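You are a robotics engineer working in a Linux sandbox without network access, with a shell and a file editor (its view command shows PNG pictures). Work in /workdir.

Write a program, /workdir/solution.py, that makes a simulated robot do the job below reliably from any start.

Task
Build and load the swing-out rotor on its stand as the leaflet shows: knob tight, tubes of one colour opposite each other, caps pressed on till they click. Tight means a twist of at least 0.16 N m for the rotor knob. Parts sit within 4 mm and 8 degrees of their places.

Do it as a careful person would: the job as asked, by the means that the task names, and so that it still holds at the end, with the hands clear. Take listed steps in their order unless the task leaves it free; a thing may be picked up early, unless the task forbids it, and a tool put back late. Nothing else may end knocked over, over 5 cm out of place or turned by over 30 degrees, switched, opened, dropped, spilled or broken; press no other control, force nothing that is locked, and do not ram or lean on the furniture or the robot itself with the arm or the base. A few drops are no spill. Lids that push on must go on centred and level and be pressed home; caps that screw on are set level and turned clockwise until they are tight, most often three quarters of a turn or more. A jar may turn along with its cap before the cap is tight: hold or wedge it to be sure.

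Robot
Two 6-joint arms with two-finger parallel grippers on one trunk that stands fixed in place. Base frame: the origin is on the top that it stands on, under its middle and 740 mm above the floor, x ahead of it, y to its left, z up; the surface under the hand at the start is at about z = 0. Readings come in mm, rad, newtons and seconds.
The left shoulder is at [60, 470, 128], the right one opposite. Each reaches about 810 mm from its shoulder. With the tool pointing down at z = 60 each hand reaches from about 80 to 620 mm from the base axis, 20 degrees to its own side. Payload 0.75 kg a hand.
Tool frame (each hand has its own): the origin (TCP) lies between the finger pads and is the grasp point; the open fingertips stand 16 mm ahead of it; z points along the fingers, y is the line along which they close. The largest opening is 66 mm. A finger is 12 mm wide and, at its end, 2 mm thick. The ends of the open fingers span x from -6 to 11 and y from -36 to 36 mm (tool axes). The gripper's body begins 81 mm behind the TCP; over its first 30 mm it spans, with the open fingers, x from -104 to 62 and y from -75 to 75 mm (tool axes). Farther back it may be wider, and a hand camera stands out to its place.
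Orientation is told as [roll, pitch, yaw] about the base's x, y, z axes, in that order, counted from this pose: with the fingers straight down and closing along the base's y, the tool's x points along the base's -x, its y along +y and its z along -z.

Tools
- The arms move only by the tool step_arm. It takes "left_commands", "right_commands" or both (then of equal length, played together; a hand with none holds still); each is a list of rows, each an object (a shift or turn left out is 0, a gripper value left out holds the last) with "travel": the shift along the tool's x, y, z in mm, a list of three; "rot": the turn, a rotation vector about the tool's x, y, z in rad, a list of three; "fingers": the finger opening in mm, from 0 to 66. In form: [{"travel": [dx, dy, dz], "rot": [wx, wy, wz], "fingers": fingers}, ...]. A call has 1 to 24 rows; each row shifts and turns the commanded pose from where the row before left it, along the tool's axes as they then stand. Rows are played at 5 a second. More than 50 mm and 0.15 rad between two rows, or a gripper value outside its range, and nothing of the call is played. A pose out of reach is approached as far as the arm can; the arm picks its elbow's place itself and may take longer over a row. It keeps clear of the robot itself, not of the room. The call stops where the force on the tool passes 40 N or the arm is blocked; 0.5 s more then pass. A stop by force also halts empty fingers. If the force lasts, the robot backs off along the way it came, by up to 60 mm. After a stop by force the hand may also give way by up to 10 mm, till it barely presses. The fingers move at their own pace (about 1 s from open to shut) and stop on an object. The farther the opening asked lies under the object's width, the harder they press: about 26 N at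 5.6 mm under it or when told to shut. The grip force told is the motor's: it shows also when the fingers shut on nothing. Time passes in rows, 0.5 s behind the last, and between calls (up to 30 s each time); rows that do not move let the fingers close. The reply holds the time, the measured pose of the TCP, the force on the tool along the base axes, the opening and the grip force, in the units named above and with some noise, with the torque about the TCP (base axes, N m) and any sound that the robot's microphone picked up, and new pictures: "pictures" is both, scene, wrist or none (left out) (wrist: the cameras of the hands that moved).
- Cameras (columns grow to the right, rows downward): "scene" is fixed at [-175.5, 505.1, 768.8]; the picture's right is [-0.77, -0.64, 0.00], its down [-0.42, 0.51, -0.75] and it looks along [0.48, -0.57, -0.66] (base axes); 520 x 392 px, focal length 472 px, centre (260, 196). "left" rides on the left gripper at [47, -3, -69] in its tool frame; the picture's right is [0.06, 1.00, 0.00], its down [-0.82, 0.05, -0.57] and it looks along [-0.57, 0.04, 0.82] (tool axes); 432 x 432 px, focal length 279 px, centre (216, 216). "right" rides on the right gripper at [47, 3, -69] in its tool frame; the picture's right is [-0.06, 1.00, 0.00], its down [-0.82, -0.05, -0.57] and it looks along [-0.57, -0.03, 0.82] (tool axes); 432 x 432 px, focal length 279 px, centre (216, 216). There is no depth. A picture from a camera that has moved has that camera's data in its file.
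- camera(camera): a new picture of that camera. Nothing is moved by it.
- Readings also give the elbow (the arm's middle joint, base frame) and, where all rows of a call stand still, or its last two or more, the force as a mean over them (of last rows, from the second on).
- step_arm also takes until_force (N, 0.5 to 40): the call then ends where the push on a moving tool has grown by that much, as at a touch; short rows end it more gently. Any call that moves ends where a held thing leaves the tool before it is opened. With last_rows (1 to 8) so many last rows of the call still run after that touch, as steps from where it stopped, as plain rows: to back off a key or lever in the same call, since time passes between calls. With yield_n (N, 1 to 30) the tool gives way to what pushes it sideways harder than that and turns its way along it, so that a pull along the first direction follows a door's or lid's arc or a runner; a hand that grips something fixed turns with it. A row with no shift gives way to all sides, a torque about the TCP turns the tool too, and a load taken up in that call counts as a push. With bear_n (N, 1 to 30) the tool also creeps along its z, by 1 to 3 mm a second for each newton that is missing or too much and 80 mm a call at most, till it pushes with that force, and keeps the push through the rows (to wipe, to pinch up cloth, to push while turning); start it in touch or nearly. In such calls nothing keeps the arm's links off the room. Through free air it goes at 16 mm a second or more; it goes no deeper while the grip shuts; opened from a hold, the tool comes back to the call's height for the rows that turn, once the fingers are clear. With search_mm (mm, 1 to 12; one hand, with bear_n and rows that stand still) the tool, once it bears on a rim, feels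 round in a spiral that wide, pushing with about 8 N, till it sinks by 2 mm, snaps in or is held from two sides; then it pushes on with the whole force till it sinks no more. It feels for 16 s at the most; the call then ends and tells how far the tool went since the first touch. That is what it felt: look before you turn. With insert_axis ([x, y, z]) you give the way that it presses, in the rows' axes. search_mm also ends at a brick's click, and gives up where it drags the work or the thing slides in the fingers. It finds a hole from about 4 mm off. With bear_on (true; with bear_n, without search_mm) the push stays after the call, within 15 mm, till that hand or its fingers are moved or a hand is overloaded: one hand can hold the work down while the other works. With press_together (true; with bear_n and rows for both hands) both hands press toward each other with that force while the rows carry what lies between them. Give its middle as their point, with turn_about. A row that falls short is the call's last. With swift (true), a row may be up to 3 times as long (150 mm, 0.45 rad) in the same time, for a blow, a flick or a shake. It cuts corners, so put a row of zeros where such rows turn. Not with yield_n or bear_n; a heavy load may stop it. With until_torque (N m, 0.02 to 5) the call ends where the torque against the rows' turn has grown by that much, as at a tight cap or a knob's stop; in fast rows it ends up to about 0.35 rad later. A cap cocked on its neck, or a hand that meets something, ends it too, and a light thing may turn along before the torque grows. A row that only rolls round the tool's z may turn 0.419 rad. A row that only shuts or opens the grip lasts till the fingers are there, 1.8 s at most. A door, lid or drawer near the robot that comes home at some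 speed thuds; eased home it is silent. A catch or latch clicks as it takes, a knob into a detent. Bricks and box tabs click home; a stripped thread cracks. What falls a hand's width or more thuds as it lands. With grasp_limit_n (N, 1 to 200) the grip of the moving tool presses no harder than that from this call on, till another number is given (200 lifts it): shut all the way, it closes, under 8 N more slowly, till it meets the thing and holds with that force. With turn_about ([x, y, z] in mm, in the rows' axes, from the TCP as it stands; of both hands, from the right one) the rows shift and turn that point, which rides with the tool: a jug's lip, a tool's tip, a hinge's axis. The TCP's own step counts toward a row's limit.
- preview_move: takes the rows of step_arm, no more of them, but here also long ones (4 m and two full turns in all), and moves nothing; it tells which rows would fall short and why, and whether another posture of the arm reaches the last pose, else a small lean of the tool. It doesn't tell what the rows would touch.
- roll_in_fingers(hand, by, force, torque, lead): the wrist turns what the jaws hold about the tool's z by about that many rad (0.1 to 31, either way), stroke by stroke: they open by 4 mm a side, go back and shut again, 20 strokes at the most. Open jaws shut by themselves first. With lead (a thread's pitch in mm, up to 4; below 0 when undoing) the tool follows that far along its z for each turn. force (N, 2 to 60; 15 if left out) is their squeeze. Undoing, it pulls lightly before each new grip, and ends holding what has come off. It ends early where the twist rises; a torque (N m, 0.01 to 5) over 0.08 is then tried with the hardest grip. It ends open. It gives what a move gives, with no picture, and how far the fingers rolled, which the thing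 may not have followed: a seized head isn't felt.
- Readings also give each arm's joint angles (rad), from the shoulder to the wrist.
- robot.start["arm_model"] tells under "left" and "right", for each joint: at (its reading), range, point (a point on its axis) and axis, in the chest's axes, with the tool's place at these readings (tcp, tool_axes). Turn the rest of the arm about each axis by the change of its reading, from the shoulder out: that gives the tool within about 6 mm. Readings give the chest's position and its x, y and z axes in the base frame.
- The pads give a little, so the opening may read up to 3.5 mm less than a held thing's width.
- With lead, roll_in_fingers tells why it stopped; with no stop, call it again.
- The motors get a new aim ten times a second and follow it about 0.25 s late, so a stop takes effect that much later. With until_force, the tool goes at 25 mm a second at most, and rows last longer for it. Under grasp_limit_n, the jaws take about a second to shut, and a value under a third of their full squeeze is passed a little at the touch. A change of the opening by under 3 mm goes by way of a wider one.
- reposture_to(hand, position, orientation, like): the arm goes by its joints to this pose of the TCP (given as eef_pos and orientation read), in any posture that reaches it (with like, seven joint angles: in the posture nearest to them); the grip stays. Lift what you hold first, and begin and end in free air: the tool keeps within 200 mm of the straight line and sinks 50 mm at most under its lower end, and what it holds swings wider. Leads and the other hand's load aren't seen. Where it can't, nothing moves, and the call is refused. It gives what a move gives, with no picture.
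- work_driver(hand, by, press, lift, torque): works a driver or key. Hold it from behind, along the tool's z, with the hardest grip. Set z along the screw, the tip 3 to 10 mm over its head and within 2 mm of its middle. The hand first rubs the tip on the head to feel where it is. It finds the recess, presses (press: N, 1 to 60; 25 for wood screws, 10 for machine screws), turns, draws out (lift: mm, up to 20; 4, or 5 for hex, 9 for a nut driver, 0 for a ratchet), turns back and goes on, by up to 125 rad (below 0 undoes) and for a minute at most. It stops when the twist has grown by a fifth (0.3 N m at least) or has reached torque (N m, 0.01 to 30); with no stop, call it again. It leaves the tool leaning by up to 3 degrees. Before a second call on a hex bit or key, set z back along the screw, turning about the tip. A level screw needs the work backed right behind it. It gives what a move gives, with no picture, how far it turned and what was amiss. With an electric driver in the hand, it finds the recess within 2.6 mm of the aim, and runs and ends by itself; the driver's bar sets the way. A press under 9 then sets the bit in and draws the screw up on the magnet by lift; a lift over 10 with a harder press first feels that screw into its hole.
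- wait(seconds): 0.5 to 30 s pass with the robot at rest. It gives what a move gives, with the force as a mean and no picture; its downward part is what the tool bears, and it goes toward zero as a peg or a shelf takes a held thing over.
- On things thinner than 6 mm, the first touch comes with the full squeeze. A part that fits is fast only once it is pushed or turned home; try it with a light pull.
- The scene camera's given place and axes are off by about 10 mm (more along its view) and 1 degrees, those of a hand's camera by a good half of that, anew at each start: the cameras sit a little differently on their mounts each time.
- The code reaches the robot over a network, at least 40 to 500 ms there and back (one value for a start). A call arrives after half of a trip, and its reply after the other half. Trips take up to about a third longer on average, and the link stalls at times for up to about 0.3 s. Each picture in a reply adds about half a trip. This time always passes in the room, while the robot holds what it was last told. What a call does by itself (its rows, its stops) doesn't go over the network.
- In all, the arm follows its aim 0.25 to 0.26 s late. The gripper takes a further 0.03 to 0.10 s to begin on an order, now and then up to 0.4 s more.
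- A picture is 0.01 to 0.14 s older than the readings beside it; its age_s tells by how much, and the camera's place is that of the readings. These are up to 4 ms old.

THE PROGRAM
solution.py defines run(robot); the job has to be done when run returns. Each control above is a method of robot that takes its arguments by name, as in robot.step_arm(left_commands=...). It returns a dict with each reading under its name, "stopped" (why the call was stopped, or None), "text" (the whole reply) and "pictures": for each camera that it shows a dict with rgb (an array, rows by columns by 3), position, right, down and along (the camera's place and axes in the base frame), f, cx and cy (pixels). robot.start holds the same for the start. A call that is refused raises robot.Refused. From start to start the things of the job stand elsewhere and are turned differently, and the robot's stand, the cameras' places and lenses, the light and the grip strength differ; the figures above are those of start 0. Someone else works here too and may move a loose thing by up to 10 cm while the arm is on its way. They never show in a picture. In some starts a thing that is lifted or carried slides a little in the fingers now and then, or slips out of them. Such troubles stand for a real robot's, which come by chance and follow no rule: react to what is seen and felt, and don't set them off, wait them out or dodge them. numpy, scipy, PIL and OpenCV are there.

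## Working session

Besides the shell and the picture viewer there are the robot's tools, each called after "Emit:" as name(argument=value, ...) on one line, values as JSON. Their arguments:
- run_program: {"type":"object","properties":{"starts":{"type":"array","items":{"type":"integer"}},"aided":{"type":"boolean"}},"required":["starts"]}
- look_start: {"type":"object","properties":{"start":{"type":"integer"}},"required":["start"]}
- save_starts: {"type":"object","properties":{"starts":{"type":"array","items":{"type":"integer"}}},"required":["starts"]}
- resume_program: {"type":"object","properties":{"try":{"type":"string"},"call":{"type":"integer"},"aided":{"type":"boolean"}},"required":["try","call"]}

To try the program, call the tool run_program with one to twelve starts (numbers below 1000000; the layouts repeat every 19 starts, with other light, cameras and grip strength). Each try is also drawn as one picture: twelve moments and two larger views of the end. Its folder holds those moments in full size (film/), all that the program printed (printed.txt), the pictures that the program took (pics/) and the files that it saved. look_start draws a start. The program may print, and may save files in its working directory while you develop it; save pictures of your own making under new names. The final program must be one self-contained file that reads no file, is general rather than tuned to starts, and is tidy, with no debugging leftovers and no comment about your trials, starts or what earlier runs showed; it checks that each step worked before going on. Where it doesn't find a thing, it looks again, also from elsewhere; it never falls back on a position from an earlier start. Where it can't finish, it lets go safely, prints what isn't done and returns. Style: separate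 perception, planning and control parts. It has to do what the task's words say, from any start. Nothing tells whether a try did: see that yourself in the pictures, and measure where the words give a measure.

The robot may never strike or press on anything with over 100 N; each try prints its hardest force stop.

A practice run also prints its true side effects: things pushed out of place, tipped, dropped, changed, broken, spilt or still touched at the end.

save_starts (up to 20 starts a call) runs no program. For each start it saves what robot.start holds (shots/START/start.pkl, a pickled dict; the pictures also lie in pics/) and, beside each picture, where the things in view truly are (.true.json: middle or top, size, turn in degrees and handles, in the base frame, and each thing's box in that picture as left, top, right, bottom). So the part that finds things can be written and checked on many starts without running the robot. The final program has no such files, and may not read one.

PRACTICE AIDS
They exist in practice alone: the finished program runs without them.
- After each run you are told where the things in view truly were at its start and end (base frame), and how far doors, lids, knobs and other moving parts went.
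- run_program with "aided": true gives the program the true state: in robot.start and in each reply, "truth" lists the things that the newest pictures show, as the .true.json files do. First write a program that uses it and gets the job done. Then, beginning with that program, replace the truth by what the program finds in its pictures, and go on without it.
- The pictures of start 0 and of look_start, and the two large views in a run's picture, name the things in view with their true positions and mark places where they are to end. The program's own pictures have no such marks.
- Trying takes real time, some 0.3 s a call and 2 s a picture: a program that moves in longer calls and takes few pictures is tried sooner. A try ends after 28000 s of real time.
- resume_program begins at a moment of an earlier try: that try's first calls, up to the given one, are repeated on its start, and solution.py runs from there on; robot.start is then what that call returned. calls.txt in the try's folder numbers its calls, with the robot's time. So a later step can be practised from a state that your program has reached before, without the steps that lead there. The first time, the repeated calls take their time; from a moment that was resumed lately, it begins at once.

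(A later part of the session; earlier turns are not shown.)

```bash
cd /workdir && cat src/30_views.py src/35_fitting.py src/40_calibration.py
```

```text
# ======================================================================================
# Perception: pictures
# ======================================================================================

class ArmModel:
    """Where an arm and its camera truly are, given its joint readings."""

    # Spread of the joint offsets, the shoulder's pose and the camera's mount.
    SPREAD = np.r_[0.01, 0.01, 0.01, 0.04, 0.04, 0.05,
                   1.5, 1.5, 1.0, 0.007, 0.007, 0.0001,
                   5.0, 5.0, 8.0, 0.012, 0.012, 0.012]

    def __init__(self, start, side):
        self.side = side
        self.readings = Readings(start, side)
        camera = start["pictures"][side]
        axes = Rotation.from_matrix(np.column_stack([camera["right"], camera["down"], camera["along"]]))
        self.told_mount = inverse(self.readings.tool(start)) @ make_pose(axes.as_matrix(), camera["position"])
        self.set_errors(np.zeros(len(self.SPREAD)))
        self.table_colour = np.ones(3)

    def with_errors(self, errors):
        chain = Chain(nudge(self.readings.chain.shoulder, errors[6:12]), errors[:6])
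        return chain, nudge(self.told_mount, errors[12:])

    def set_errors(self, errors):
        self.errors = errors
        self.chain, self.mount = self.with_errors(errors)

    def camera_slopes(self, joints):
        """How the camera's pose changes with each error, for a stack of postures."""
        cameras = self.chain.tool(joints) @ self.mount
        slopes = []
        for step in np.diag(self.SPREAD * 1e-3):
            chain, mount = self.with_errors(self.errors + step)
            moved = chain.tool(joints) @ mount
            spin = Rotation.from_matrix(moved[:, :3, :3] @ cameras[:, :3, :3].transpose(0, 2, 1))
            slopes.append(np.c_[(moved - cameras)[:, :3, 3], spin.as_rotvec()] / step.sum())
        return np.stack(slopes, axis=-1)


# Colours by their brightness, warmth and redness, each as a log ratio to the table's colour.
COLOURS = {
    "table": lambda light, warm, red: (light > -0.9) & (np.abs(warm) < 0.1),
    "milky": lambda light, warm, red: (light > -0.6) & (warm > 0.04) & (warm < 0.18),
    "grey": lambda light, warm, red: (light > -0.6) & (warm > 0.14) & (warm < 0.4),
    "dark": lambda light, warm, red: (light < -0.7) & (np.abs(warm) < 0.4),
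    "black": lambda light, warm, red: (light < np.where(warm > 0.15, 0.0, -0.7)) & (np.abs(warm) < 0.4),
    "yellow": lambda light, warm, red: (warm > 0.45) & (red < 0.5),
    "red": lambda light, warm, red: red > 0.6,
    "blue": lambda light, warm, red: warm < -0.3,
}


def finger_corners(opening):
    """The corners of both fingers in tool axes."""
    sections = [(16, -1, 8, 0, 2), (0, -7, 12, 0, 9), (-20, -16, 19, 1, 17), (-48, -28, 28, 3, 24), (-62, -28, 28, 3, 24)]
    finger = np.array([(x, opening / 2 + y, z) for z, *sizes in sections for x in sizes[:2] for y in sizes[2:]])
    return finger, finger * [1, -1, 1]


def read_pixels(image, pixels):
    column = np.clip(pixels[..., 0] + 0.5, 0, image.shape[1] - 1).astype(int)
    row = np.clip(pixels[..., 1] + 0.5, 0, image.shape[0] - 1).astype(int)
    return image[row, column]


class View:
    """One picture of a hand camera, with the posture that it was taken in."""

    JITTER = np.array([0.15, 0.15, 0.15, 0.0005, 0.0005, 0.0005])

    def __init__(self, model, reply):
        picture = reply["pictures"][model.side]
        self.model = model
        self.rgb = np.ascontiguousarray(picture["rgb"], dtype=np.uint8)
        self.smooth = cv2.GaussianBlur(self.rgb.astype(np.float32), (0, 0), 0.6)
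        self.grain = 1.0 + 1.5 * np.percentile(norm(np.diff(self.smooth[:200], axis=1)), 40)
        self.focal = picture["f"]
        self.centre = np.array([picture["cx"], picture["cy"]]) - 0.5
        self.joints = model.readings.joints(reply)
        self.opening = reply[model.side + "_gripper_width"]
        self.jitter = np.zeros(6)
        self.screens = []  # things that blocked the sight at that moment only
        self.place()

    def place(self):
        """Brings the camera's pose up to date with the arm model."""
        self.camera = nudge(self.model.chain.tool(self.joints) @ self.model.mount, self.jitter)
        self.tool = self.camera @ inverse(self.model.mount)
        self.eye = self.camera[:3, 3]
        self.open_sight = np.zeros(self.rgb.shape[:2], np.uint8)
        self.open_sight[3:-3, 3:-3] = 1
        for corners in finger_corners(self.opening):
            hull = cv2.convexHull(np.round(self.project(apply(self.tool, corners))[0]).astype(np.int32))
            cv2.fillConvexPoly(self.open_sight, hull, 0)
            cv2.polylines(self.open_sight, [hull], True, 0, 9)

    @cached_property
    def edge_fields(self):
        """Each pixel's edge direction as a doubled angle, sharp and blurred."""
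        fields = []
        for blur in (0.9, 2.2):
            image = cv2.GaussianBlur(self.smooth, (0, 0), blur)
            slope = (cv2.Sobel(image, -1, 1, 0) + 1j * cv2.Sobel(image, -1, 0, 1)) * (0.5 + blur) / 8
            doubled = np.sum(slope**2, axis=-1)
            strength = np.abs(doubled).astype(np.float32)
            rivals = cv2.GaussianBlur(strength, (0, 0), 2 * blur)
            fields.append(np.complex64(doubled / (strength + 0.2 * rivals + self.grain**2)))
        return fields

    def has_colour(self, pixels, colour):
        red, green, blue = np.moveaxis(np.log(read_pixels(self.smooth, pixels) / self.model.table_colour + 0.05), -1, 0)
        return COLOURS[colour](green, red - blue, red - green)

    def project(self, points):
        """Pixels and depths of points."""
        local = (points - self.eye) @ self.camera[:3, :3]
        depth = local[..., 2]
        return local[..., :2] / np.maximum(depth, 1.0)[..., None] * self.focal + self.centre, depth

    def shows(self, pixels):
        return read_pixels(self.open_sight, pixels) > 0

    def rays(self, pixels):
        flat = (np.asarray(pixels, float) - self.centre) / self.focal
        return unit(np.concatenate([flat, np.ones_like(flat[..., :1])], axis=-1) @ self.camera[:3, :3].T)

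    def pixel_slopes(self, points):
        """How each point's pixel moves with the point (n x 2 x 3)."""
        axes = self.camera[:3, :3].T
        local = (points - self.eye) @ axes.T
        depth = np.maximum(local[:, 2], 1.0)[:, None, None]
        return self.focal / depth * (axes[:2] - local[:, :2, None] / depth * axes[2])


def nudge_slopes(point_slopes, levers):
    """Turns slopes by a point's place into slopes by the nudge of the body that carries it."""
    levers = levers.reshape(levers.shape[:1] + (1,) * (point_slopes.ndim - 2) + (3,))
    return np.concatenate([point_slopes, np.cross(levers, point_slopes)], axis=-1)


# ======================================================================================
# Perception: fitting a part's outline to the edges in pictures
# ======================================================================================

@dataclass
class Match:
    points: np.ndarray
    slopes: np.ndarray  # how each weighted offset changes as its point moves
    offsets: np.ndarray
    hits: float


@dataclass
class Fit:
    pose: np.ndarray
    support: float  # the share of the outline in view that lies on edges
    evidence: int  # how many outline points were in view
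    doubt: np.ndarray  # the standard deviation of each of the six ways to move


def in_the_way(part, others, view):
    """The things that may stand between a camera and a part."""
    eye, along = view.eye, part.middle - view.eye
    found = list(view.screens)
    for other in others:
        share = np.clip((other.middle - eye) @ along / (along @ along), 0, 1)
        if other is not part and other.shape.opaque and norm(eye + share * along - other.middle) < other.size + part.size * share:
            found.append(other)
    return found


def visible_outline(shape, pose, view, screens):
    """A part's edge points that a view shows, with their pixels and normals."""
    edges = carry_edges(pose, shape.outline(apply(inverse(pose), view.eye)))
    points = edges[:, :3]
    pixels, depth = view.project(points)
    along = view.project(points + edges[:, 3:])[0] - pixels
    seen = view.shows(pixels) & (depth > 20) & (norm(along) * depth > 0.2 * view.focal)
    for screen in screens:
        seen &= ~screen.hides(points, view.eye)
    return points[seen], pixels[seen], unit(along[seen, ::-1] * [1, -1])


def edge_offsets(view, pixels, normals, reach):
    """How far along each normal the likeliest edge lies, and how clear it is (0 to 1)."""
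    steps = np.arange(-math.ceil(reach) - 1.5, math.ceil(reach) + 1.6, 0.5)
    across = pixels[:, None] + steps[:, None] * normals[:, None]
    profile = sum(cv2.remap(view.smooth, np.float32(across + aside * normals[:, None, ::-1] * [1, -1]), None,
                            cv2.INTER_CUBIC, borderMode=cv2.BORDER_REPLICATE) for aside in (-1.5, 0, 1.5)) / 3
    slope = norm(profile[:, 2:] - profile[:, :-2])
    before, here, after = slope[:, :-2], slope[:, 1:-1], slope[:, 2:]
    offsets = steps[2:-2] + 0.25 * (after - before) / np.maximum(2 * here - before - after, 1e-6)
    clarity = np.where((here > before) & (here >= after), here**2 / (here**2 + view.grain**2), 0)
    best = np.argmax(clarity * here**0.25 * np.exp(-(steps[2:-2] / reach) ** 2), axis=1)
    rows = np.arange(len(pixels))
    return np.clip(offsets[rows, best], -reach, reach), clarity[rows, best]


def match_outline(shape, pose, view, screens, slack):
    """Pairs the outline of a part, which may be off by slack mm, with the edges in one view."""
    points, pixels, normals = visible_outline(shape, pose, view, screens)
    if len(points) == 0:
        return Match(points, points, np.zeros(0), 0.0)
    scale = view.focal / np.median(norm(points - view.eye))
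    reach = max(slack * scale, 1.5 + 0.5 * scale)
    offsets, clarity = edge_offsets(view, pixels, normals, reach)
    weight = np.sqrt(clarity) / (1 + (offsets / (0.35 * reach)) ** 2) / (0.8 + 0.4 * scale)
    slopes = np.einsum("ni,nij->nj", normals * weight[:, None], view.pixel_slopes(points))
    return Match(points, slopes, offsets * weight, clarity @ np.exp(-(offsets / (0.9 + 0.3 * scale)) ** 2))


def fit_part(part, views, others, spread, pivot=None, slack=4.0):
    """Refines a part's pose. It may shift and turn by about spread, in the axes of the pivot."""
    pivot = part.pose if pivot is None else pivot
    carried = inverse(pivot) @ part.pose
    screens = [in_the_way(part, others, view) for view in views]
    firmness = np.diag(1 / np.maximum(spread, 1e-5) ** 2)
    motion, pose = np.zeros(6), part.pose
    for share in (1, 1, 0.7, 0.5, 0.3, 0.15, 0, 0):
        matrix, gradient = firmness.copy(), -firmness @ motion
        matches = [match_outline(part.shape, pose, view, own, share * slack) for view, own in zip(views, screens)]
        for match in matches:
            slopes = nudge_slopes(match.slopes @ pivot[:3, :3], apply(inverse(pivot), match.points) - motion[:3])
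            matrix += slopes.T @ slopes
            gradient += slopes.T @ match.offsets
        motion += np.linalg.solve(matrix, gradient)
        pose = pivot @ nudge(np.eye(4), motion) @ carried
    evidence = sum(len(match.points) for match in matches)
    return Fit(pose, sum(match.hits for match in matches) / max(evidence, 1), evidence, np.sqrt(np.diag(np.linalg.inv(matrix))))


def views_of(part, views, most=8):
    """The views that show a part best."""
    showing = []
    for view in views:
        pixels, depth = view.project(apply(part.pose, part.shape.colour_points))
        share = np.mean(view.shows(pixels) & (depth > 20))
        if share > 0.3:
            showing.append((norm(part.middle - view.eye) / share, view))
    return [view for _, view in sorted(showing, key=lambda entry: entry[0])[:most]]


# ======================================================================================
# Perception: self-calibration
# ======================================================================================

def find_features(view):
    grey = cv2.cvtColor(view.rgb, cv2.COLOR_RGB2GRAY)
    grey = cv2.convertScaleAbs(grey, alpha=200 / max(np.percentile(grey, 98), 50))
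    finder = cv2.SIFT_create(nfeatures=600, contrastThreshold=0.02, enable_precise_upscale=True)
    keys, codes = finder.detectAndCompute(grey, view.open_sight)
    if codes is None:
        return np.zeros((0, 2)), np.zeros((0, 128), np.float32)
    return np.array([key.pt for key in keys]), np.sqrt(codes / codes.sum(axis=1, keepdims=True))


def match_features(view_a, features_a, view_b, features_b):
    """Index pairs of features that look alike and agree with one motion of the camera."""
    nothing = np.zeros((2, 0), int)
    if min(len(features_a[0]), len(features_b[0])) < 15:
        return nothing
    distance = np.sqrt(np.maximum(2 - 2 * features_a[1] @ features_b[1].T, 0))
    planes = unit(np.cross(view_a.rays(features_a[0]), view_b.eye - view_a.eye))
    leeway = 0.1 + 15 / max(norm(view_b.eye - view_a.eye), 1)
    distance[np.abs(planes @ view_b.rays(features_b[0]).T) > leeway] = 2
    nearest = np.partition(distance, 1, axis=1)
    a = np.flatnonzero((nearest[:, 0] < 0.75 * nearest[:, 1]) & (nearest[:, 0] < 0.5))
    b = distance[a].argmin(axis=1)
    if len(a) < 15:
        return nothing
    _, fits = cv2.findEssentialMat((features_a[0][a] - view_a.centre) / view_a.focal,
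                                   (features_b[0][b] - view_b.centre) / view_b.focal,
                                   np.eye(3), cv2.RANSAC, 0.995, 1 / view_a.focal, 200)
    if fits is None or fits.sum() < 14:
        return nothing
    return np.array([a, b])[:, fits.ravel() > 0]


class Landmarks:
    """Points of the room that several pictures show."""

    def __init__(self, views):
        self.views = views
        features = [find_features(view) for view in views]
        first = np.cumsum([0] + [len(pixels) for pixels, _ in features])
        links = np.hstack([match_features(views[i], features[i], views[j], features[j]) + first[[[i], [j]]]
                           for i, j in itertools.combinations(range(len(views)), 2)])
        graph = sparse.coo_matrix((np.ones(links.shape[1]), tuple(links)), shape=(first[-1], first[-1]))
        track = connected_components(graph, directed=False)[1]
        owner = np.repeat(np.arange(len(views)), np.diff(first))
        pixels = np.vstack([pixels for pixels, _ in features])
        rays = np.vstack([view.rays(found[0]) for view, found in zip(views, features)])
        eyes = np.array([view.eye for view in views])[owner]
        points, sightings = [], []
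        for number in np.flatnonzero(np.bincount(track) >= 3):
            seen = np.flatnonzero(track == number)
            across = np.eye(3) - rays[seen, :, None] * rays[seen, None, :]
            if len(set(owner[seen])) < 0.85 * len(seen) or np.linalg.eigvalsh(across.sum(axis=0))[0] < 0.02:
                continue
            point = np.linalg.solve(across.sum(axis=0), np.einsum("nij,nj->i", across, eyes[seen]))
            seen = seen[norm(unit(point - eyes[seen]) - rays[seen]) < 0.12]
            if len(seen) >= 3 and norm(point - eyes[seen]).min() > 100:
                sightings += [(len(points), index) for index in seen]
                points.append(point)
        self.points = np.array(points).reshape(-1, 3)
        self.point_of, chosen = np.array(sightings, int).reshape(-1, 2).T
        self.view_of, self.pixels = owner[chosen], pixels[chosen]

    def misses(self):
        """Each sighting's miss in pixels and its slopes by the point."""
        miss, slopes = np.zeros((len(self.pixels), 2)), np.zeros((len(self.pixels), 2, 3))
        for index, view in enumerate(self.views):
            mine = self.view_of == index
            points = self.points[self.point_of[mine]]
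            miss[mine] = view.project(points)[0] - self.pixels[mine]
            slopes[mine] = view.pixel_slopes(points)
        return miss, slopes

    def normal_equations(self, tolerance):
        """Least-squares terms for the cameras' nudges, and a function that makes the points follow."""
        miss, by_point = self.misses()
        weight = 1 / (0.4 * np.sqrt(1 + (norm(miss) / tolerance) ** 2))
        miss, by_point = miss * weight[:, None], by_point * weight[:, None, None]
        eyes = np.array([view.eye for view in self.views])
        by_view = -nudge_slopes(by_point, self.points[self.point_of] - eyes[self.view_of])
        rows = np.arange(len(miss) + 1)
        views = sparse.bsr_matrix((by_view, self.view_of, rows), shape=(miss.size, 6 * len(eyes))).tocsr()
        points = sparse.bsr_matrix((by_point, self.point_of, rows), shape=(miss.size, self.points.size)).tocsr()
        blocks = np.zeros((len(self.points), 3, 3)) + 1e-4 * np.eye(3)
        np.add.at(blocks, self.point_of, by_point.transpose(0, 2, 1) @ by_point)
        order = np.arange(len(blocks) + 1)
        yielding = sparse.bsr_matrix((np.linalg.inv(blocks), order[:-1], order)).tocsr()
        coupling, pull = views.T @ points, points.T @ miss.ravel()

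        def follow(step):
            self.points -= (yielding @ (pull + coupling.T @ step)).reshape(-1, 3)

        matrix = (views.T @ views - coupling @ yielding @ coupling.T).toarray()
        return matrix, views.T @ miss.ravel() - coupling @ (yielding @ pull), follow

    def sure_points(self):
        good = np.bincount(self.point_of, norm(self.misses()[0]) < 0.8, len(self.points))
        return self.points[good >= 3]


class Outlines:
    """Parts that stand on the table and that several pictures show."""

    def __init__(self, views, parts, others):
        self.views, self.parts, self.others = views, parts, others

    def normal_equations(self, tolerance):
        """Least-squares terms for the cameras' nudges, and a function that makes the parts follow."""
        size = 6 * len(self.views)
        matrix, gradient, followers = np.zeros((size, size)), np.zeros(size), []
        for part in self.parts:
            own = np.diag(1 / np.array([10, 10, 0.2, 1e-5, 1e-5, 0.1 if part.shape.period else 1e-5]) ** 2)
            pull, coupling = own[2] * part.foot[2], np.zeros((size, 6))
            for view in views_of(part, self.views, 14):
                match = match_outline(part.shape, part.pose, view, in_the_way(part, self.others, view), tolerance)
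                rows = slice(6 * self.views.index(view), 6 * self.views.index(view) + 6)
                by_part = nudge_slopes(match.slopes, match.points - part.foot)
                by_view = -nudge_slopes(match.slopes, match.points - view.eye)
                own += by_part.T @ by_part
                pull -= by_part.T @ match.offsets
                coupling[rows] = by_view.T @ by_part
                matrix[rows, rows] += by_view.T @ by_view
                gradient[rows] -= by_view.T @ match.offsets
            yielding = np.linalg.inv(own)
            matrix -= coupling @ yielding @ coupling.T
            gradient -= coupling @ yielding @ pull
            followers.append((part, yielding @ pull, yielding @ coupling.T))

        def follow(step):
            for part, drift, response in followers:
                part.pose = nudge(part.pose, -drift - response @ step)

        return matrix, gradient, follow


def calibrate(models, views, sources, tolerances):
    """Adjusts the arm models until all pictures agree about the landmarks and outlines."""
    size = len(ArmModel.SPREAD)
    shared = size * len(models)
    firmness = 1 / np.r_[np.tile(ArmModel.SPREAD, len(models)), np.tile(View.JITTER, len(views))] ** 2
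    errors = np.concatenate([model.errors for model in models] + [view.jitter for view in views])
    for tolerance in tolerances:
        matrices, gradients, followers = zip(*[source.normal_equations(tolerance) for source in sources])
        effect = np.zeros((len(views), 6, len(models), size))
        for index, model in enumerate(models):
            own = [view.model is model for view in views]
            effect[own, :, index] = model.camera_slopes(np.array([view.joints for view in views])[own])
        effect = np.hstack([effect.reshape(-1, shared), np.eye(6 * len(views))])
        step = -np.linalg.solve(effect.T @ sum(matrices) @ effect + np.diag(firmness),
                                effect.T @ sum(gradients) + firmness * errors)
        for follow in followers:
            follow(effect @ step)
        errors = errors + step
        for model, own_errors in zip(models, errors[:shared].reshape(-1, size)):
            model.set_errors(own_errors)
        for view, jitter in zip(views, errors[shared:].reshape(-1, 6)):
            view.jitter = jitter
            view.place()
```

```bash
cd /workdir && cat src/45_search.py src/48_scene.py
```

```text
# ======================================================================================
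# Perception: finding the parts and the bounds of the room
# ======================================================================================

RACK_FLOOR = 4.5
CONVINCING = 0.53  # the support from which a fit counts as a sighting


def table_grid(x_range, y_range, spacing=4.0):
    x, y = np.meshgrid(np.arange(*x_range, spacing), np.arange(*y_range, spacing), indexing="ij")
    return np.stack([x, y, np.zeros_like(x)], axis=-1)


def learn_table_colour(model, views):
    spots = table_grid((120, 400), (-450, 250), 10).reshape(-1, 3)
    samples = []
    for view in views:
        if view.model is model:
            pixels = view.project(spots)[0]
            samples.append(read_pixels(view.smooth, pixels)[view.shows(pixels)])
    model.table_colour = np.median(np.vstack(samples), axis=0)


def colour_share(points, colour, views, screens=()):
    """For each row of points, the share of their sightings that have the colour."""
    agreeing, seen = np.zeros(len(points)), np.zeros(len(points))
    for view in views:
        rows = rows_in_sight(points.mean(axis=1), view, screens)
        pixels = view.project(points[rows])[0]
        shown = view.shows(pixels)
        agreeing[rows] += np.mean(shown & view.has_colour(pixels, colour), axis=1)
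        seen[rows] += np.mean(shown, axis=1)
    return agreeing / (seen + 0.2)


def rows_in_sight(points, view, screens):
    pixels, depth = view.project(points)
    rows = np.flatnonzero((depth > 40) & (depth < 700) & (np.abs(pixels - view.centre).max(axis=1) < 1.1 * view.centre[0]))
    for screen in [*screens, *view.screens]:
        rows = rows[~screen.hides(points[rows], view.eye)]
    return rows


def edge_score(shape, poses, views, screens):
    """For each of many poses, how well the edges in the views follow a rough outline."""
    turns_freely = shape is not ROTOR
    up = poses[0, 2, :3]
    eye = [230, 0, shape.height / 2 + 300 * up[2]] if turns_freely else 1000 * up
    edges = shape.outline(np.array(eye))
    edges = edges[::1 + len(edges) // 70]
    total, seen = np.zeros(len(poses)), np.zeros(len(poses))
    for view in views:
        rows = rows_in_sight(apply(poses, [[0, 0, shape.height / 2]])[:, 0], view, screens)
        facing = poses[rows]
        if turns_freely:
            toward = np.einsum("ni,nij->nj", view.eye - facing[:, :3, 3], facing[:, :3, :3])
            facing = facing @ turn("z", np.arctan2(toward[:, 1], toward[:, 0]))
        pixels, depth = view.project(apply(facing, edges[:, :3]))
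        along = unit(view.project(apply(facing, edges[:, :3] + edges[:, 3:]))[0] - pixels) @ [1, -1j]
        sharp, blurred = (read_pixels(field, pixels) for field in view.edge_fields)
        shown = view.shows(pixels)
        total[rows] -= np.mean(shown * np.real(np.where(depth > 190, sharp, blurred) * along**2), axis=1)
        seen[rows] += np.mean(shown, axis=1)
    return total / (seen + 0.5)


def resting_poses(shape, posture):
    """The ways in which a part can rest with its middle over the origin."""
    if posture == "lying":
        return turn("z", np.arange(0, 180, 10) * DEG) @ shift(-shape.height / 2, 0, shape.radius) @ turn("y", math.pi / 2)
    spins = turn("z", np.arange(0, 90, 5 if shape is ROTOR else 90) * DEG)
    if posture == "inverted":
        return spins @ shift(z=shape.height) @ turn("y", math.pi)
    return spins @ shift(z=RACK_FLOOR if shape in TUBES else 0)


def best_variant(part, variants, views, others):
    """The one of several poses whose outline the views bear out best."""
    screens = [in_the_way(part, others, view) for view in views]

    def merit(pose):
        matches = [match_outline(part.shape, pose, view, own, 0) for view, own in zip(views, screens)]
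        return sum(match.hits - 0.4 * len(match.points) for match in matches)

    return max(variants, key=merit)


def fit_resting(part, views, others, slack=5.0, level=0.5):
    """Fits a part that rests on the table or in the rack; level is the doubt about the table's height."""
    lying = abs(part.pose[2, 2]) < 0.7
    wobble = 0.04 if part.shape in TUBES else 0.02 if lying else 0
    spread = [10, 10, level, wobble, wobble, 0.2 if lying or part.shape.period else 0]
    return fit_part(part, views, others, spread, shift(*part.middle), slack)


def settle_guess(part, views, others, level):
    """Takes a roughly found part to its exact pose, with the right end up and the right spin."""
    views = views_of(part, views)
    fit = fit_resting(part, views, others, level=level)
    variants = [np.eye(4)]
    if part.shape in (BUCKET, STAND):
        variants = list(turn("z", np.linspace(0, part.shape.period, 24, endpoint=False)))
    if abs(part.pose[2, 2]) < 0.7:
        variants += [shift(z=part.shape.height) @ turn("x", math.pi) @ spin for spin in variants]
    if len(variants) == 1 or fit.support < 0.35:
        return fit
    part.pose = best_variant(part, [fit.pose @ variant for variant in variants], views, others)
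    return fit_resting(part, views, others, 2.0, level)


def search(shape, posture, spots, views, known, most, level=0.5):
    """Looks for parts of one kind over spots of the table; returns them, the surest first."""
    for other in known:
        if not (shape in TUBES and other.shape is RACK):
            spots = spots[other.distance(spots + [0, 0, 8]) > min(shape.radius, 20) - 4]
    screens = [other for other in known if other.shape is LEAFLET]
    rests = resting_poses(shape, posture)
    if len(rests) > 1 and shape not in TUBES:
        core = apply(rests[0], [[0, 0, shape.height / 2]])
        spots = spots[colour_share(spots[:, None] + core, shape.colour, views, screens) > 0.5]
    poses = []
    for rest in rests:
        share = colour_share(spots[:, None] + apply(rest, shape.colour_points), shape.colour, views, screens)
        likely = np.argsort(-share)[:min(np.sum(share > 0.45), 12000 // len(rests))]
        poses.append((shift(*spots[likely].T) @ rest, share[likely]))
    poses, share = (np.concatenate(column) for column in zip(*poses))
    if len(poses) == 0:
        return []
    score = edge_score(shape, poses, views, screens) * share
    middles = apply(poses, [[0, 0, shape.height / 2]])[:, 0]
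    fits = []
    for _ in range(most):
        best = score.argmax()
        if score[best] < 0.08:
            break
        fit = settle_guess(Part(shape, poses[best]), views, known, level)
        if fit.support > CONVINCING and fit.evidence > 25:
            fits.append((fit.support * share[best] * fit.evidence / (fit.evidence + 30), fit))
        score[norm(middles - middles[best]) < 1.5 * shape.radius] = 0
    return [Part(shape, fit.pose) for _, fit in sorted(fits, key=lambda entry: -entry[0])]


def find_leaflet(stand, landmarks, views):
    """The leaflet leans behind the stand and carries most of the landmarks."""
    printed = landmarks[(landmarks[:, 0] > stand.foot[0] + 60) & (np.abs(landmarks[:, 1] - stand.foot[1]) < 250)]
    guess = shift(np.median(printed @ LEAFLET_SLANT[:3, 0]) / LEAFLET_SLANT[0, 0], stand.foot[1])
    fits = [fit_part(Part(LEAFLET, guess @ shift(y=aside)), views, [], [5, 30, 0, 0, 0, 0.05], slack=12)
            for aside in (-36, -18, 0, 18, 36)]
    return Part(LEAFLET, max(fits, key=lambda fit: fit.support).pose)


def find_walls(leaflet, views):
    """The walls behind the leaflet and to its right begin where the table's colour ends."""
    walls = []
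    for heading, span in ((0, (-420, -230)), (-90, (-300, 60))):
        frame = leaflet.pose @ turn("z", heading * DEG)
        strips = table_grid((0, 800), span, 4)[:, ::4]
        share = colour_share(apply(frame, strips), "table", views, [leaflet])
        walls.append(Part(WALL, frame @ shift(strips[np.argmax(np.cumsum(share - 0.35)), 0, 0])))
    return walls


def find_rack(tubes, views):
    feet = np.array([tube.foot for tube in tubes])
    along = np.linalg.svd(feet - feet.mean(axis=0))[2][0]
    rack = Part(RACK, shift(*feet.mean(axis=0)[:2]) @ turn("z", bearing(along)))
    rack.pose = fit_resting(rack, views_of(rack, views), tubes).pose
    return rack


# ======================================================================================
# Perception: keeping track of the table
# ======================================================================================

POSTURES = {ROTOR: ("upright",), COLLAR: ("upright", "lying"), **{shape: ("upright", "lying") for shape in TUBES}}
ALL_POSTURES = ("upright", "lying", "inverted")
NEIGHBOUR_PATCH = Shape("neighbour's patch", 1, 3000, 80, [Block((-1000, 440, 0), (1000, 1000, 80))], [], "grey", [], opaque=False)


class Scene:
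    """What is known of the table."""

    KINDS = (ADAPTER, BUCKET, ROTOR, *TUBES, COLLAR, KNOB, CAP)

    def __init__(self, models):
        self.models = models
        self.things = [Part(TRUNK, np.eye(4))]
        self.stand = None
        self.spots = table_grid((-70, 720), (-760, 420)).reshape(-1, 3)  # where parts are looked for
        self.floor = self.spots  # where parts may be put down

    def all_of(self, *shapes):
        return [thing for thing in self.things if thing.shape in shapes]

    def loose(self, *shapes):
        return [part for part in self.all_of(*shapes or self.KINDS) if part.seat is None]

    def mounted(self, *shapes):
        return [part for part in self.all_of(*shapes) if part.seat or part is self.stand]

    def missing(self):
        return [shape for shape in self.KINDS if len(self.all_of(shape)) < shape.number]

    def unfastened(self):
        return [part for part in self.mounted(KNOB, CAP) if not part.fastened]

    def open_places(self):
        """The empty places of the first step of the leaflet that has any."""
        for shapes, carrier, offsets in LEAFLET_STEPS:
            places = [Place(shapes, seat, seat.pose @ offset) for seat in self.mounted(carrier) for offset in offsets]
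            places = [place for place in places
                      if all(norm(part.foot - place.pose[:3, 3]) > 30 for part in self.mounted(*shapes))]
            if places:
                return places
        return []

    def learn(self, views):
        """Calibrates the arms and finds the room and the parts in a first round of pictures."""
        landmarks = Landmarks(views)
        calibrate(self.models, views, [landmarks], (20, 10, 5, 3, 2, 1, 1, 0.7, 0.5, 0.5))
        for model in self.models:
            learn_table_colour(model, views)
        stands = search(STAND, "upright", self.spots, views, self.things, 3, level=5)
        if not stands:
            raise Trouble("the stand was not found")
        self.stand = stands[0]
        leaflet = find_leaflet(self.stand, landmarks.sure_points(), views)
        self.things += [self.stand, leaflet, Part(NEIGHBOUR_PATCH, shift(y=self.stand.foot[1]))]
        for shapes, level in ((self.KINDS[:3], 5), (self.KINDS, 0.5)):
            self.find(shapes, views, ["upright"], level)
            standing = self.all_of(STAND, ROTOR, BUCKET, ADAPTER, COLLAR, KNOB)
            calibrate(self.models, views, [landmarks, Outlines(views, standing, self.things)], (3, 2, 1, 0.5, 0.5))
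        leaflet.pose = find_leaflet(self.stand, landmarks.sure_points(), views).pose
        self.things += find_walls(leaflet, views)
        self.update(views)
        spots = self.spots[self.spots[:, 0] > 60][::3]
        self.floor = spots[colour_share(spots[:, None] + ring(25, 0, 6)[:, :3], "table", views, [leaflet]) > 0.45]

    def update(self, views):
        """Forgets the loose parts that are gone from their places, and looks for all that are missing."""
        for part in self.loose():
            fit = self.fit_loose(part, views_of(part, views))
            if fit.support > CONVINCING - 0.05:
                part.pose = fit.pose
            elif fit.evidence > 25:
                note('gone', part.shape.name, part.middle, fit.support, fit.evidence)  #dbg
                self.things.remove(part)
        for place in self.open_places():
            for shape in set(place.shapes) & set(self.missing()):
                part = Part(shape, place.pose)
                if self.settle_on(part, place.seat, views_of(part, views), CONVINCING + 0.05):
                    self.things.append(part)
        self.find(self.KINDS, views)

    def find(self, shapes, views, postures=ALL_POSTURES, level=0.5):
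        """Adds the missing parts that the views show on the table."""
        for posture, shape in itertools.product(postures, shapes):
            wanted = shape.number - len(self.all_of(shape))
            if wanted and posture in POSTURES.get(shape, ALL_POSTURES):
                self.things += search(shape, posture, self.spots, views, self.things, wanted + 2, level)[:wanted]
        if len(self.all_of(*TUBES)) == 4 and not self.all_of(RACK):
            self.things.append(find_rack(self.all_of(*TUBES), views))

    def unseen_floor(self, views):
        """The free spots of the table that too few of the views show."""
        spots = self.spots[::23] + [0, 0, 20]
        spots = spots[np.min([thing.distance(spots) for thing in self.things], axis=0) > 12]
        sightings = np.zeros(len(spots))
        for view in views:
            rows = rows_in_sight(spots, view, [thing for thing in self.things if thing.shape.opaque])
            sightings[rows] += view.shows(view.project(spots[rows])[0])
        return spots[sightings < 3]

    def fit_loose(self, part, views):
        if part.perched:
            return fit_part(part, views, self.things, [4, 4, 2, 0.05, 0.05, 0.1], shift(*part.middle), 5)
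        return fit_resting(part, views, self.things, 6)

    def fit_held(self, part, tool, views):
        """Fits a part in the fingers, where it may have slid down or swung about the pinch."""
        pinch = tool @ shift(*PINCH_POINT)
        variants = [shift(z=-slide) @ pinch @ turn("y", swing * DEG) @ inverse(pinch) @ part.pose
                    for slide in (0, 3, 6, 9, 12, 16) for swing in (0, -5, 5, -10, 10, -16, 16, -24, 24)]
        others = [thing for thing in self.things if thing is not part]
        fits = [fit_part(Part(part.shape, guess), views, others, [2, 0.7, 2, 0.02, 0.1, 0.03], pinch)
                for guess in (part.pose, best_variant(part, variants, views, others))]
        return fits[1] if fits[1].support > fits[0].support + 0.05 else fits[0]

    def refit_mounted(self, part, views):
        """Follows a mounted part within its play."""
        play = 1.5 if part.shape in (BUCKET, ADAPTER) else 0.5
        spread = [play, play, 0.3, 0, 0, 0.03 * (part.shape.period > 0)]
        fit = fit_part(part, views, self.things, spread, shift(*part.top))
        note('  seat', part.shape.name, difference(fit.pose, part.pose) * U6, fit.support, fit.evidence)  #dbg
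        if fit.support > CONVINCING and fit.evidence > 25:
            part.pose = fit.pose

    def settle_on(self, part, seat, views, least_support):
        """Looks for a part whose pose is that of its place, and tells whether it is there or perches on it."""
        place = part.pose
        others = [thing for thing in self.things if thing is not part]
        raised = best_variant(part, list(shift(z=np.arange(0, 42, 3)) @ place), views, others)
        fits = [fit_part(Part(part.shape, guess), views, others, [2, 2, 4, 0.03, 0.03, 0.05], shift(*part.top), 5)
                for guess in (place, raised)]
        fit = fits[1] if fits[1].support > fits[0].support + 0.1 else fits[0]
        seen = Part(part.shape, fit.pose)
        offset = seen.top - part.top
        note(' SETTLE', part.shape.name, offset, lean(fit.pose) / DEG, fit.support, fit.evidence); snap('done', views[:2], part.shape, fit.pose, others)  #dbg
        if fit.support < least_support or fit.evidence < 15:
            return False
        if part.shape in TUBES and colour_share(apply(fit.pose[None], part.shape.colour_points), part.shape.colour, views) < 0.3:
            return False
        unfastened_rise = {KNOB: 6, CAP: 2}.get(part.shape, 0)
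        seated = norm(offset[:2]) < 5.5 and -3.5 < offset[2] < 3.5 + unfastened_rise and lean(fit.pose) < 6 * DEG
        part.pose, part.seat = (levelled(fit.pose, part.shape.height), seat) if seated else (fit.pose, None)
        return True
```

```bash
cd /workdir && cat src/50_planning.py
```

```text
# ======================================================================================
# Planning
# ======================================================================================

@dataclass
class Handling:
    """How a kind of part is gripped and mounted."""

    width: float  # between the fingers
    pinches: tuple  # heights on the part at which it may be pinched, the best first
    entry: float  # how far above its place it begins to slide in
    hover: float  # how far above its place it is clear of everything
    most_tilt: float = 60 * DEG
    release: float = 0.0  # how far above its place the fingers must let go of it


HANDLING = {
    ROTOR: Handling(38, (24,), 37, 76, 50 * DEG),
    COLLAR: Handling(32, (10.5,), 20, 40, 40 * DEG),
    KNOB: Handling(37.5, (19,), 8, 28, 0, release=3),
    BUCKET: Handling(38, (80, 85), 75, 95),
    ADAPTER: Handling(29.6, (89,), 87, 107, release=9),
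    CAP: Handling(41.6, (38,), 11, 66, 40 * DEG),
    **{shape: Handling(21, (114,), 94, 114, 70 * DEG, release=2) for shape in TUBES},
}
HEADINGS = np.arange(24) * 15 * DEG
STANDOFF = 60.0
JOINT_LEVERS = np.array([420, 420, 320, 130, 200, 90])
BEST_SIGHT = 22 * DEG  # from the fingers' line to the middle of the part of the picture that they leave free
WRIST_STROKE = 2.4  # how far the wrist rolls to either side when it turns the knob


def lift_for(part):
    """How far a part must rise to be clear of where it rests."""
    if part.perched:
        return HANDLING[part.shape].hover if lean(part.pose) < 0.5 else 50.0
    return 66.0 if part.shape in TUBES else 30.0


def grasps_for(shape, most_tilt, upending):
    """Tool poses in a part's axes, by kind of grasp and heading, and each kind's drawback."""
    handling = HANDLING[shape]
    pinch_point = PINCH_POINT * [shape is not KNOB, 1, 1]
    grasps, drawbacks = [], []
    for rank, height in enumerate(handling.pinches + (shape.height / 2,) * upending):
        for tilt in np.arange(-most_tilt, most_tilt + 0.01, 10 * DEG):
            grasps.append(shift(z=height) @ hand_attitude(HEADINGS, tilt) @ shift(*-pinch_point))
            drawbacks.append(rank + (tilt / (30 * DEG)) ** 2 + 0.3 * (tilt < -0.01))
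    return np.array(grasps), np.array(drawbacks)


@dataclass
class Transfer:
    """A way to take a part to a goal."""

    arm: "Arm"
    part: Part
    grasp: np.ndarray  # the tool's pose in the part's axes
    goal: np.ndarray
    seat: Part  # what the part is mounted on at the goal, or None for the table
    cost: float

    @property
    def hover(self):
        return HANDLING[self.part.shape].hover if self.seat else lift_for(Part(self.part.shape, self.goal))


class Planner:
    """Chooses grasps, viewpoints and paths that keep the arms clear of everything."""

    ROOMY = 30.0

    def __init__(self, scene, arms):
        self.scene, self.things, self.arms = scene, scene.things, arms
        self.mishaps = {arm: [] for arm in arms}  # tool poses that did not work out
        self.chance = np.random.default_rng(0)

    def partner(self, arm):
        return next(other for other in self.arms if other is not arm)

    def gaps(self, points, radii, ignore=(), extra=()):
        """How far balls stay from the room, as far as it matters."""
        gaps = np.minimum(points[..., 2] - radii, self.ROOMY)
        radii = np.broadcast_to(radii, gaps.shape)
        for thing in self.things:
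            if thing not in ignore:
                near = norm(points - thing.middle) - radii < thing.size + self.ROOMY
                if near.any():
                    gaps[near] = np.minimum(gaps[near], thing.distance(points[near]) - radii[near])
        for balls in extra:
            gaps = np.minimum(gaps, balls.distance(points.reshape(-1, 3)).reshape(gaps.shape) - radii)
        return gaps

    def clearance(self, arm, postures, extra=()):
        """How far an arm, with what it holds, stays from the room in each posture."""
        balls = arm_balls(arm.model.chain, postures, arm.opening)
        gaps = self.gaps(balls.centres, balls.radii, [arm.load], extra).min(axis=1)
        if arm.load:
            points = apply(arm.model.chain.tool(postures) @ arm.hold, skin(arm.load.shape))
            gaps = np.minimum(gaps, self.gaps(points, 2.0, [arm.load], extra).min(axis=1))
        return gaps

    def pose_costs(self, arm, tools, opening, part, pose):
        """How awkward each tool pose is; infinite where it is out of reach or blocked."""
        postures = arm.model.chain.solve(tools)
        slack = Chain.slack(postures)
        costs = np.full(len(tools), np.inf)
        able = slack > 0.03
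        balls = arm_balls(arm.model.chain, postures[able], opening)
        gaps = self.gaps(balls.centres, balls.radii, [part])
        for solid in part.shape.solids[1:]:
            gaps = np.minimum(gaps, solid.distance(apply(inverse(pose), balls.centres)) - balls.radii)
        tight = np.maximum(np.min(gaps / (0.4 + 0.05 * balls.radii), axis=1), 1e-3)
        costs[able] = np.where(tight > 1, 1.5 / tight, np.inf) + 0.04 / slack[able] + 0.1 * postures[able, 3] ** 2
        for mishap in self.mishaps[arm]:
            apart = (tools - mishap)[:, :3] / [0.7, 0.7, 0.7, 80]
            costs += np.exp(-np.sum(apart**2, axis=(1, 2)))
        return costs

    def visit_costs(self, arm, part, pose, grasps, rise):
        """How awkward it is to come to each grasp along the fingers and to leave it straight up."""
        tools = pose @ grasps.reshape(-1, 4, 4)
        width = HANDLING[part.shape].width
        costs = np.where(np.abs(tools[:, 2, 1]) < 0.15, 0, np.inf)
        for back, up, opening in ((0, rise, width), (0, 0, width + 16), (0, 0, width), (0, rise / 2, width),
                                  (STANDOFF / 2, 0, width + 16), (STANDOFF, 0, WIDE_OPEN)):
            able = np.isfinite(costs)
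            costs[able] += self.pose_costs(arm, shift(z=up) @ tools[able] @ shift(z=-back), opening, part, pose) / 2
        return costs.reshape(grasps.shape[:2])

    def leaving_costs(self, arm, part, goal, seat, grasps):
        handling = HANDLING[part.shape]
        if seat:
            return self.visit_costs(arm, part, shift(z=handling.release) @ goal, grasps, handling.hover - handling.release)
        return self.visit_costs(arm, part, goal, grasps, lift_for(Part(part.shape, goal)))

    def transfer(self, part, goal, seat=None):
        """The best way to take a part to a goal on a seat or on the table, or None."""
        handling = HANDLING[part.shape]
        upending = max(lean(part.pose), lean(goal)) > 0.5
        most_tilt = 140 * DEG if upending else 50 * DEG
        grasps, drawbacks = grasps_for(part.shape, handling.most_tilt if seat else most_tilt, upending and not seat)
        spins = np.arange(0, len(HEADINGS), round(part.shape.period / HEADINGS[1]) if seat and part.shape.period else 1)
        level = turn("z", bearing(part.pose[2]) * (lean(part.pose) > 0.14))
        grasps, goal = level @ grasps, goal if seat else goal @ inverse(level)
        found = []
        for arm in self.arms:
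            taking = self.visit_costs(arm, part, part.pose, grasps, lift_for(part)) + drawbacks[:, None]
            if np.isfinite(taking).any():
                leaving = self.leaving_costs(arm, part, goal, seat, grasps)
                costs = np.array([taking + np.roll(leaving, -spin, axis=1) for spin in spins])
                spin, kind, heading = np.unravel_index(costs.argmin(), costs.shape)
                spun_goal = goal @ turn("z", HEADINGS[spins[spin]])
                found.append(Transfer(arm, part, grasps[kind, heading], spun_goal, seat, costs.min()))
        return min((way for way in found if np.isfinite(way.cost)), key=lambda way: way.cost, default=None)

    def adapted(self, way):
        """A transfer made to suit the way the part now sits in the fingers, or None."""
        arm, period = way.arm, way.part.shape.period if way.seat else 0
        spins = np.arange(0, 2 * math.pi - 0.01, period or HEADINGS[1])
        grasps = turn("z", spins) @ inverse(arm.hold)
        costs = self.leaving_costs(arm, way.part, way.goal, way.seat, grasps[None])[0] + np.abs(wrap(spins))
        if np.isfinite(costs).any():
            return replace(way, grasp=inverse(arm.hold), goal=way.goal @ turn("z", spins[costs.argmin()]))
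        return None

    def free_spots(self, part, radius):
        """A few roomy places of the floor that the arms reach well, facing away from the arm; the best first."""
        floor, axis = self.scene.floor, self.scene.stand.foot
        room = np.min([thing.distance(floor + [0, 0, 8]) for thing in self.things if thing is not part], axis=0)
        room = np.minimum(room, norm(floor - axis) - ROTOR.radius - 10)
        shoulder = min((arm.model.chain.shoulder[:3, 3] for arm in self.arms), key=lambda point: norm(point - axis))
        reach = norm((floor - shoulder)[:, :2])
        costs = norm(floor - part.foot) / 200 + (80 / np.maximum(room, 1)) ** 3 + ((reach - 380) / 120) ** 4
        costs[room < radius + 22] = np.inf
        spots = []
        while len(spots) < 8 and np.isfinite(costs.min()):
            spots.append(floor[costs.argmin()])
            costs[norm(floor - spots[-1]) < 70] = np.inf
        return [shift(*spot) @ turn("z", bearing(spot - shoulder)) for spot in spots]

    def resting_goals(self, part):
        """Poses in which a part can be left on the table, standing rather than lying."""
        shape = part.shape
        goals = [] if shape in TUBES else self.free_spots(part, shape.radius)
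        if shape is not ROTOR:
            lying = shift(shape.height / 2, 0, shape.radius) @ turn("y", -math.pi / 2)
            goals += [spot @ lying for spot in self.free_spots(part, part.size)]
        return goals

    def removal(self, part):
        """A transfer that takes a part to a better place on the table, or None."""
        return next(filter(None, (self.transfer(part, goal) for goal in self.resting_goals(part))), None)

    def obstructions(self, places):
        """The loose parts that take up the room needed at these places, the tallest first."""
        shape = places[0].shapes[0]
        if shape is ROTOR:
            room, margin = [Block((0, -40, 0), (91, 40, 200), self.scene.stand.pose @ quarter) for quarter in QUARTERS], 14
        else:
            room, margin = [Part(shape, place.pose) for place in places], 4
        parts = [part for part in self.scene.loose() if part.shape is not ROTOR
                 and min(space.distance(apply(part.pose, skin(part.shape))).min() for space in room) < margin]
        return sorted(parts, key=lambda part: -part.middle[2])

    def balanced(self, pairs):
        """Whether these pairs of a part and its place put tubes of one colour opposite each other."""
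        tubes = [(part.shape, place.pose[:3, 3]) for part, place in pairs if part.shape in TUBES]
        tubes += [(part.shape, part.foot) for part in self.scene.mounted(*TUBES)]
        return all((a is b) == (norm(here - there) > 122) for (a, here), (b, there) in itertools.combinations(tubes, 2))

    def next_transfer(self, places):
        """The transfer that best serves to fill these places."""
        for way in filter(None, map(self.removal, self.obstructions(places))):
            return way
        parts = self.scene.loose(*places[0].shapes)
        ways = {(part, place): self.transfer(part, place.pose, place.seat) for part in parts for place in places}
        plans = filter(self.balanced, (list(zip(order, places)) for order in itertools.permutations(parts)))
        plan = min(plans, key=lambda pairs: sum(ways[pair].cost if ways[pair] else 30 for pair in pairs))
        direct = [ways[pair] for pair in plan if ways[pair]]
        if direct:
            return max(direct, key=lambda way: norm(way.goal[:3, 3] - way.arm.model.chain.shoulder[:3, 3]))
        nearby = sorted(self.scene.loose(), key=lambda other: norm(other.middle - parts[0].middle))
        for way in filter(None, map(self.removal, parts + nearby[1:4])):
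            return way
        raise NoWay(f"the {parts[0].shape.name} cannot be taken to its place")

    def lookout(self, way):
        """A posture in which the other arm is clear of a transfer and sees its end, or None."""
        arm, shape, chain = way.arm, way.part.shape, way.arm.model.chain
        postures = [chain.solve(shift(z=up) @ pose @ way.grasp @ shift(z=-back)) for pose in (way.goal, way.part.pose)
                    for up, back in ((way.hover, 0), (0, 0), (0, STANDOFF), (way.hover + 40, 0))]
        postures += [arm.joints, *np.linspace(postures[3], postures[7], 5)[1:-1]]
        if shape is KNOB:
            postures += [np.r_[postures[1][:5], roll] for roll in np.linspace(-3, 3, 12)]
        busy = [arm_balls(chain, posture, HANDLING[shape].width) for posture in postures]
        targets = way.goal[:3, 3] + line((0, 0, way.hover - 25), (0, 0, way.hover + 0.7 * shape.height), 8)[:, :3]
        busy.append(Balls(targets[[0, -1]], np.full(2, shape.radius + 10.0)))
        own_eye = (chain.tool(postures[0]) @ arm.model.mount)[:3, 3]
        choices = self.viewpoints(self.partner(arm), targets, 220, 35 * DEG, busy, [way.part, self.scene.stand], [own_eye], busy[:1])
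        return choices[0][1] if choices else None

    def blind_spot(self, unseen, visited):
        """The middle of the largest patch of unseen spots within reach; failing that, the stand's foot."""
        shoulders = [arm.model.chain.shoulder[:3, 3] for arm in self.arms]
        unseen = unseen[cdist(unseen, shoulders).min(axis=1) < 700]
        for point in visited:
            unseen = unseen[norm(unseen - point) > 130]
        if len(unseen) == 0:
            return self.scene.stand.foot + [0, 0, 20]
        return unseen[np.argmax(np.sum(cdist(unseen, unseen) < 110, axis=1))]

    def path(self, arm, goal):
        """Postures that lead an arm to the goal posture."""
        extra = [self.partner(arm).balls]
        start = arm.joints
        ends = np.array([start, goal])
        at_ends = self.clearance(arm, ends, extra)

        def length(*route):
            return norm(np.diff(route, axis=0) * JOINT_LEVERS).sum()

        def clear(here, there):
            postures = np.linspace(here, there, 3 + int(length(here, there) / 10))
            needed = np.min(at_ends - 1 + margin / 160 * cdist(postures * JOINT_LEVERS, ends * JOINT_LEVERS), axis=1)
            return np.all(self.clearance(arm, postures, extra) >= np.minimum(needed, margin))

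        for margin, count in ((24, 100), (16, 150), (8, 250)):
            if clear(start, goal):
                return [goal]
            from_start, to_goal = [], []
            for node in sorted(self.waypoints(arm, ends, count, margin, extra), key=lambda node: length(start, node, goal)):
                entered, left = clear(start, node), clear(node, goal)
                if entered and left:
                    return [node, goal]
                from_start += [node] * bool(entered)
                to_goal += [node] * bool(left)
            pairs = sorted(itertools.product(from_start, to_goal), key=lambda pair: length(start, *pair, goal))
            for index in np.unique(np.geomspace(1, len(pairs), 60).astype(int)) if pairs else ():
                if clear(*pairs[index - 1]):
                    return [*pairs[index - 1], goal]
        raise NoWay(f"there is no clear way for the {arm.side} arm")

    def waypoints(self, arm, ends, count, margin, extra):
        """Clear postures above and beside the direct way between two postures."""
        shares = np.clip(self.chance.uniform(-0.3, 1.3, (count, 1)), 0, 1)
        aside = self.chance.normal(0, 1, (2, count)) * self.chance.uniform(0, 120, count)
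        direct = ends[0] + shares * (ends[1] - ends[0])
        postures = arm.model.chain.solve(shift(*aside, self.chance.uniform(0, 200, count)) @ arm.model.chain.tool(direct))
        postures = np.clip(postures, Chain.LOWER + 0.05, Chain.UPPER - 0.05)
        return postures[self.clearance(arm, postures, extra) >= margin]

    def viewpoints(self, arm, targets, distance, elevation, busy=(), ignore=(), earlier=(), screens=()):
        """Postures from which an arm's camera sees points well, each with its cost, the best first."""
        middle = targets.mean(axis=0)
        heading, steepness, away = (axis.ravel() for axis in np.meshgrid(
            HEADINGS, np.arange(15, 90, 10) * DEG, distance * np.array([0.85, 1, 1.2, 1.45, 1.8])))
        sight = turn("y", -BEST_SIGHT)[:3, 2]
        tools = (shift(*middle) @ hand_attitude(heading, math.pi / 2 - steepness - BEST_SIGHT)
                 @ shift(*(-arm.model.mount[:3, 3] - away[:, None] * sight).T))
        postures = arm.model.chain.solve(tools)
        eyes = (tools @ arm.model.mount)[:, :3, 3]
        costs = 4 * np.abs(np.log(away / distance)) + ((steepness - elevation) / (25 * DEG)) ** 2 + 0.3 * postures[:, 3] ** 2
        costs += norm((postures - arm.joints) * JOINT_LEVERS) / 1000
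        for eye in earlier:
            costs += 6 * np.exp(-(norm(unit(eyes - middle) - unit(eye - middle)) / 0.5) ** 2)
        able = np.flatnonzero(Chain.slack(postures) > 0.08)
        able = able[self.clearance(arm, postures[able], busy) > 22]
        screens = [thing for thing in self.things if thing.shape.opaque and thing not in ignore] + list(screens)
        able = able[np.argsort(costs[able])[:40]]
        for index in able:
            costs[index] += 8 * np.mean(np.any([screen.hides(targets, eyes[index]) for screen in screens], axis=0))
        return [(costs[index], postures[index]) for index in able[np.argsort(costs[able])]]
```

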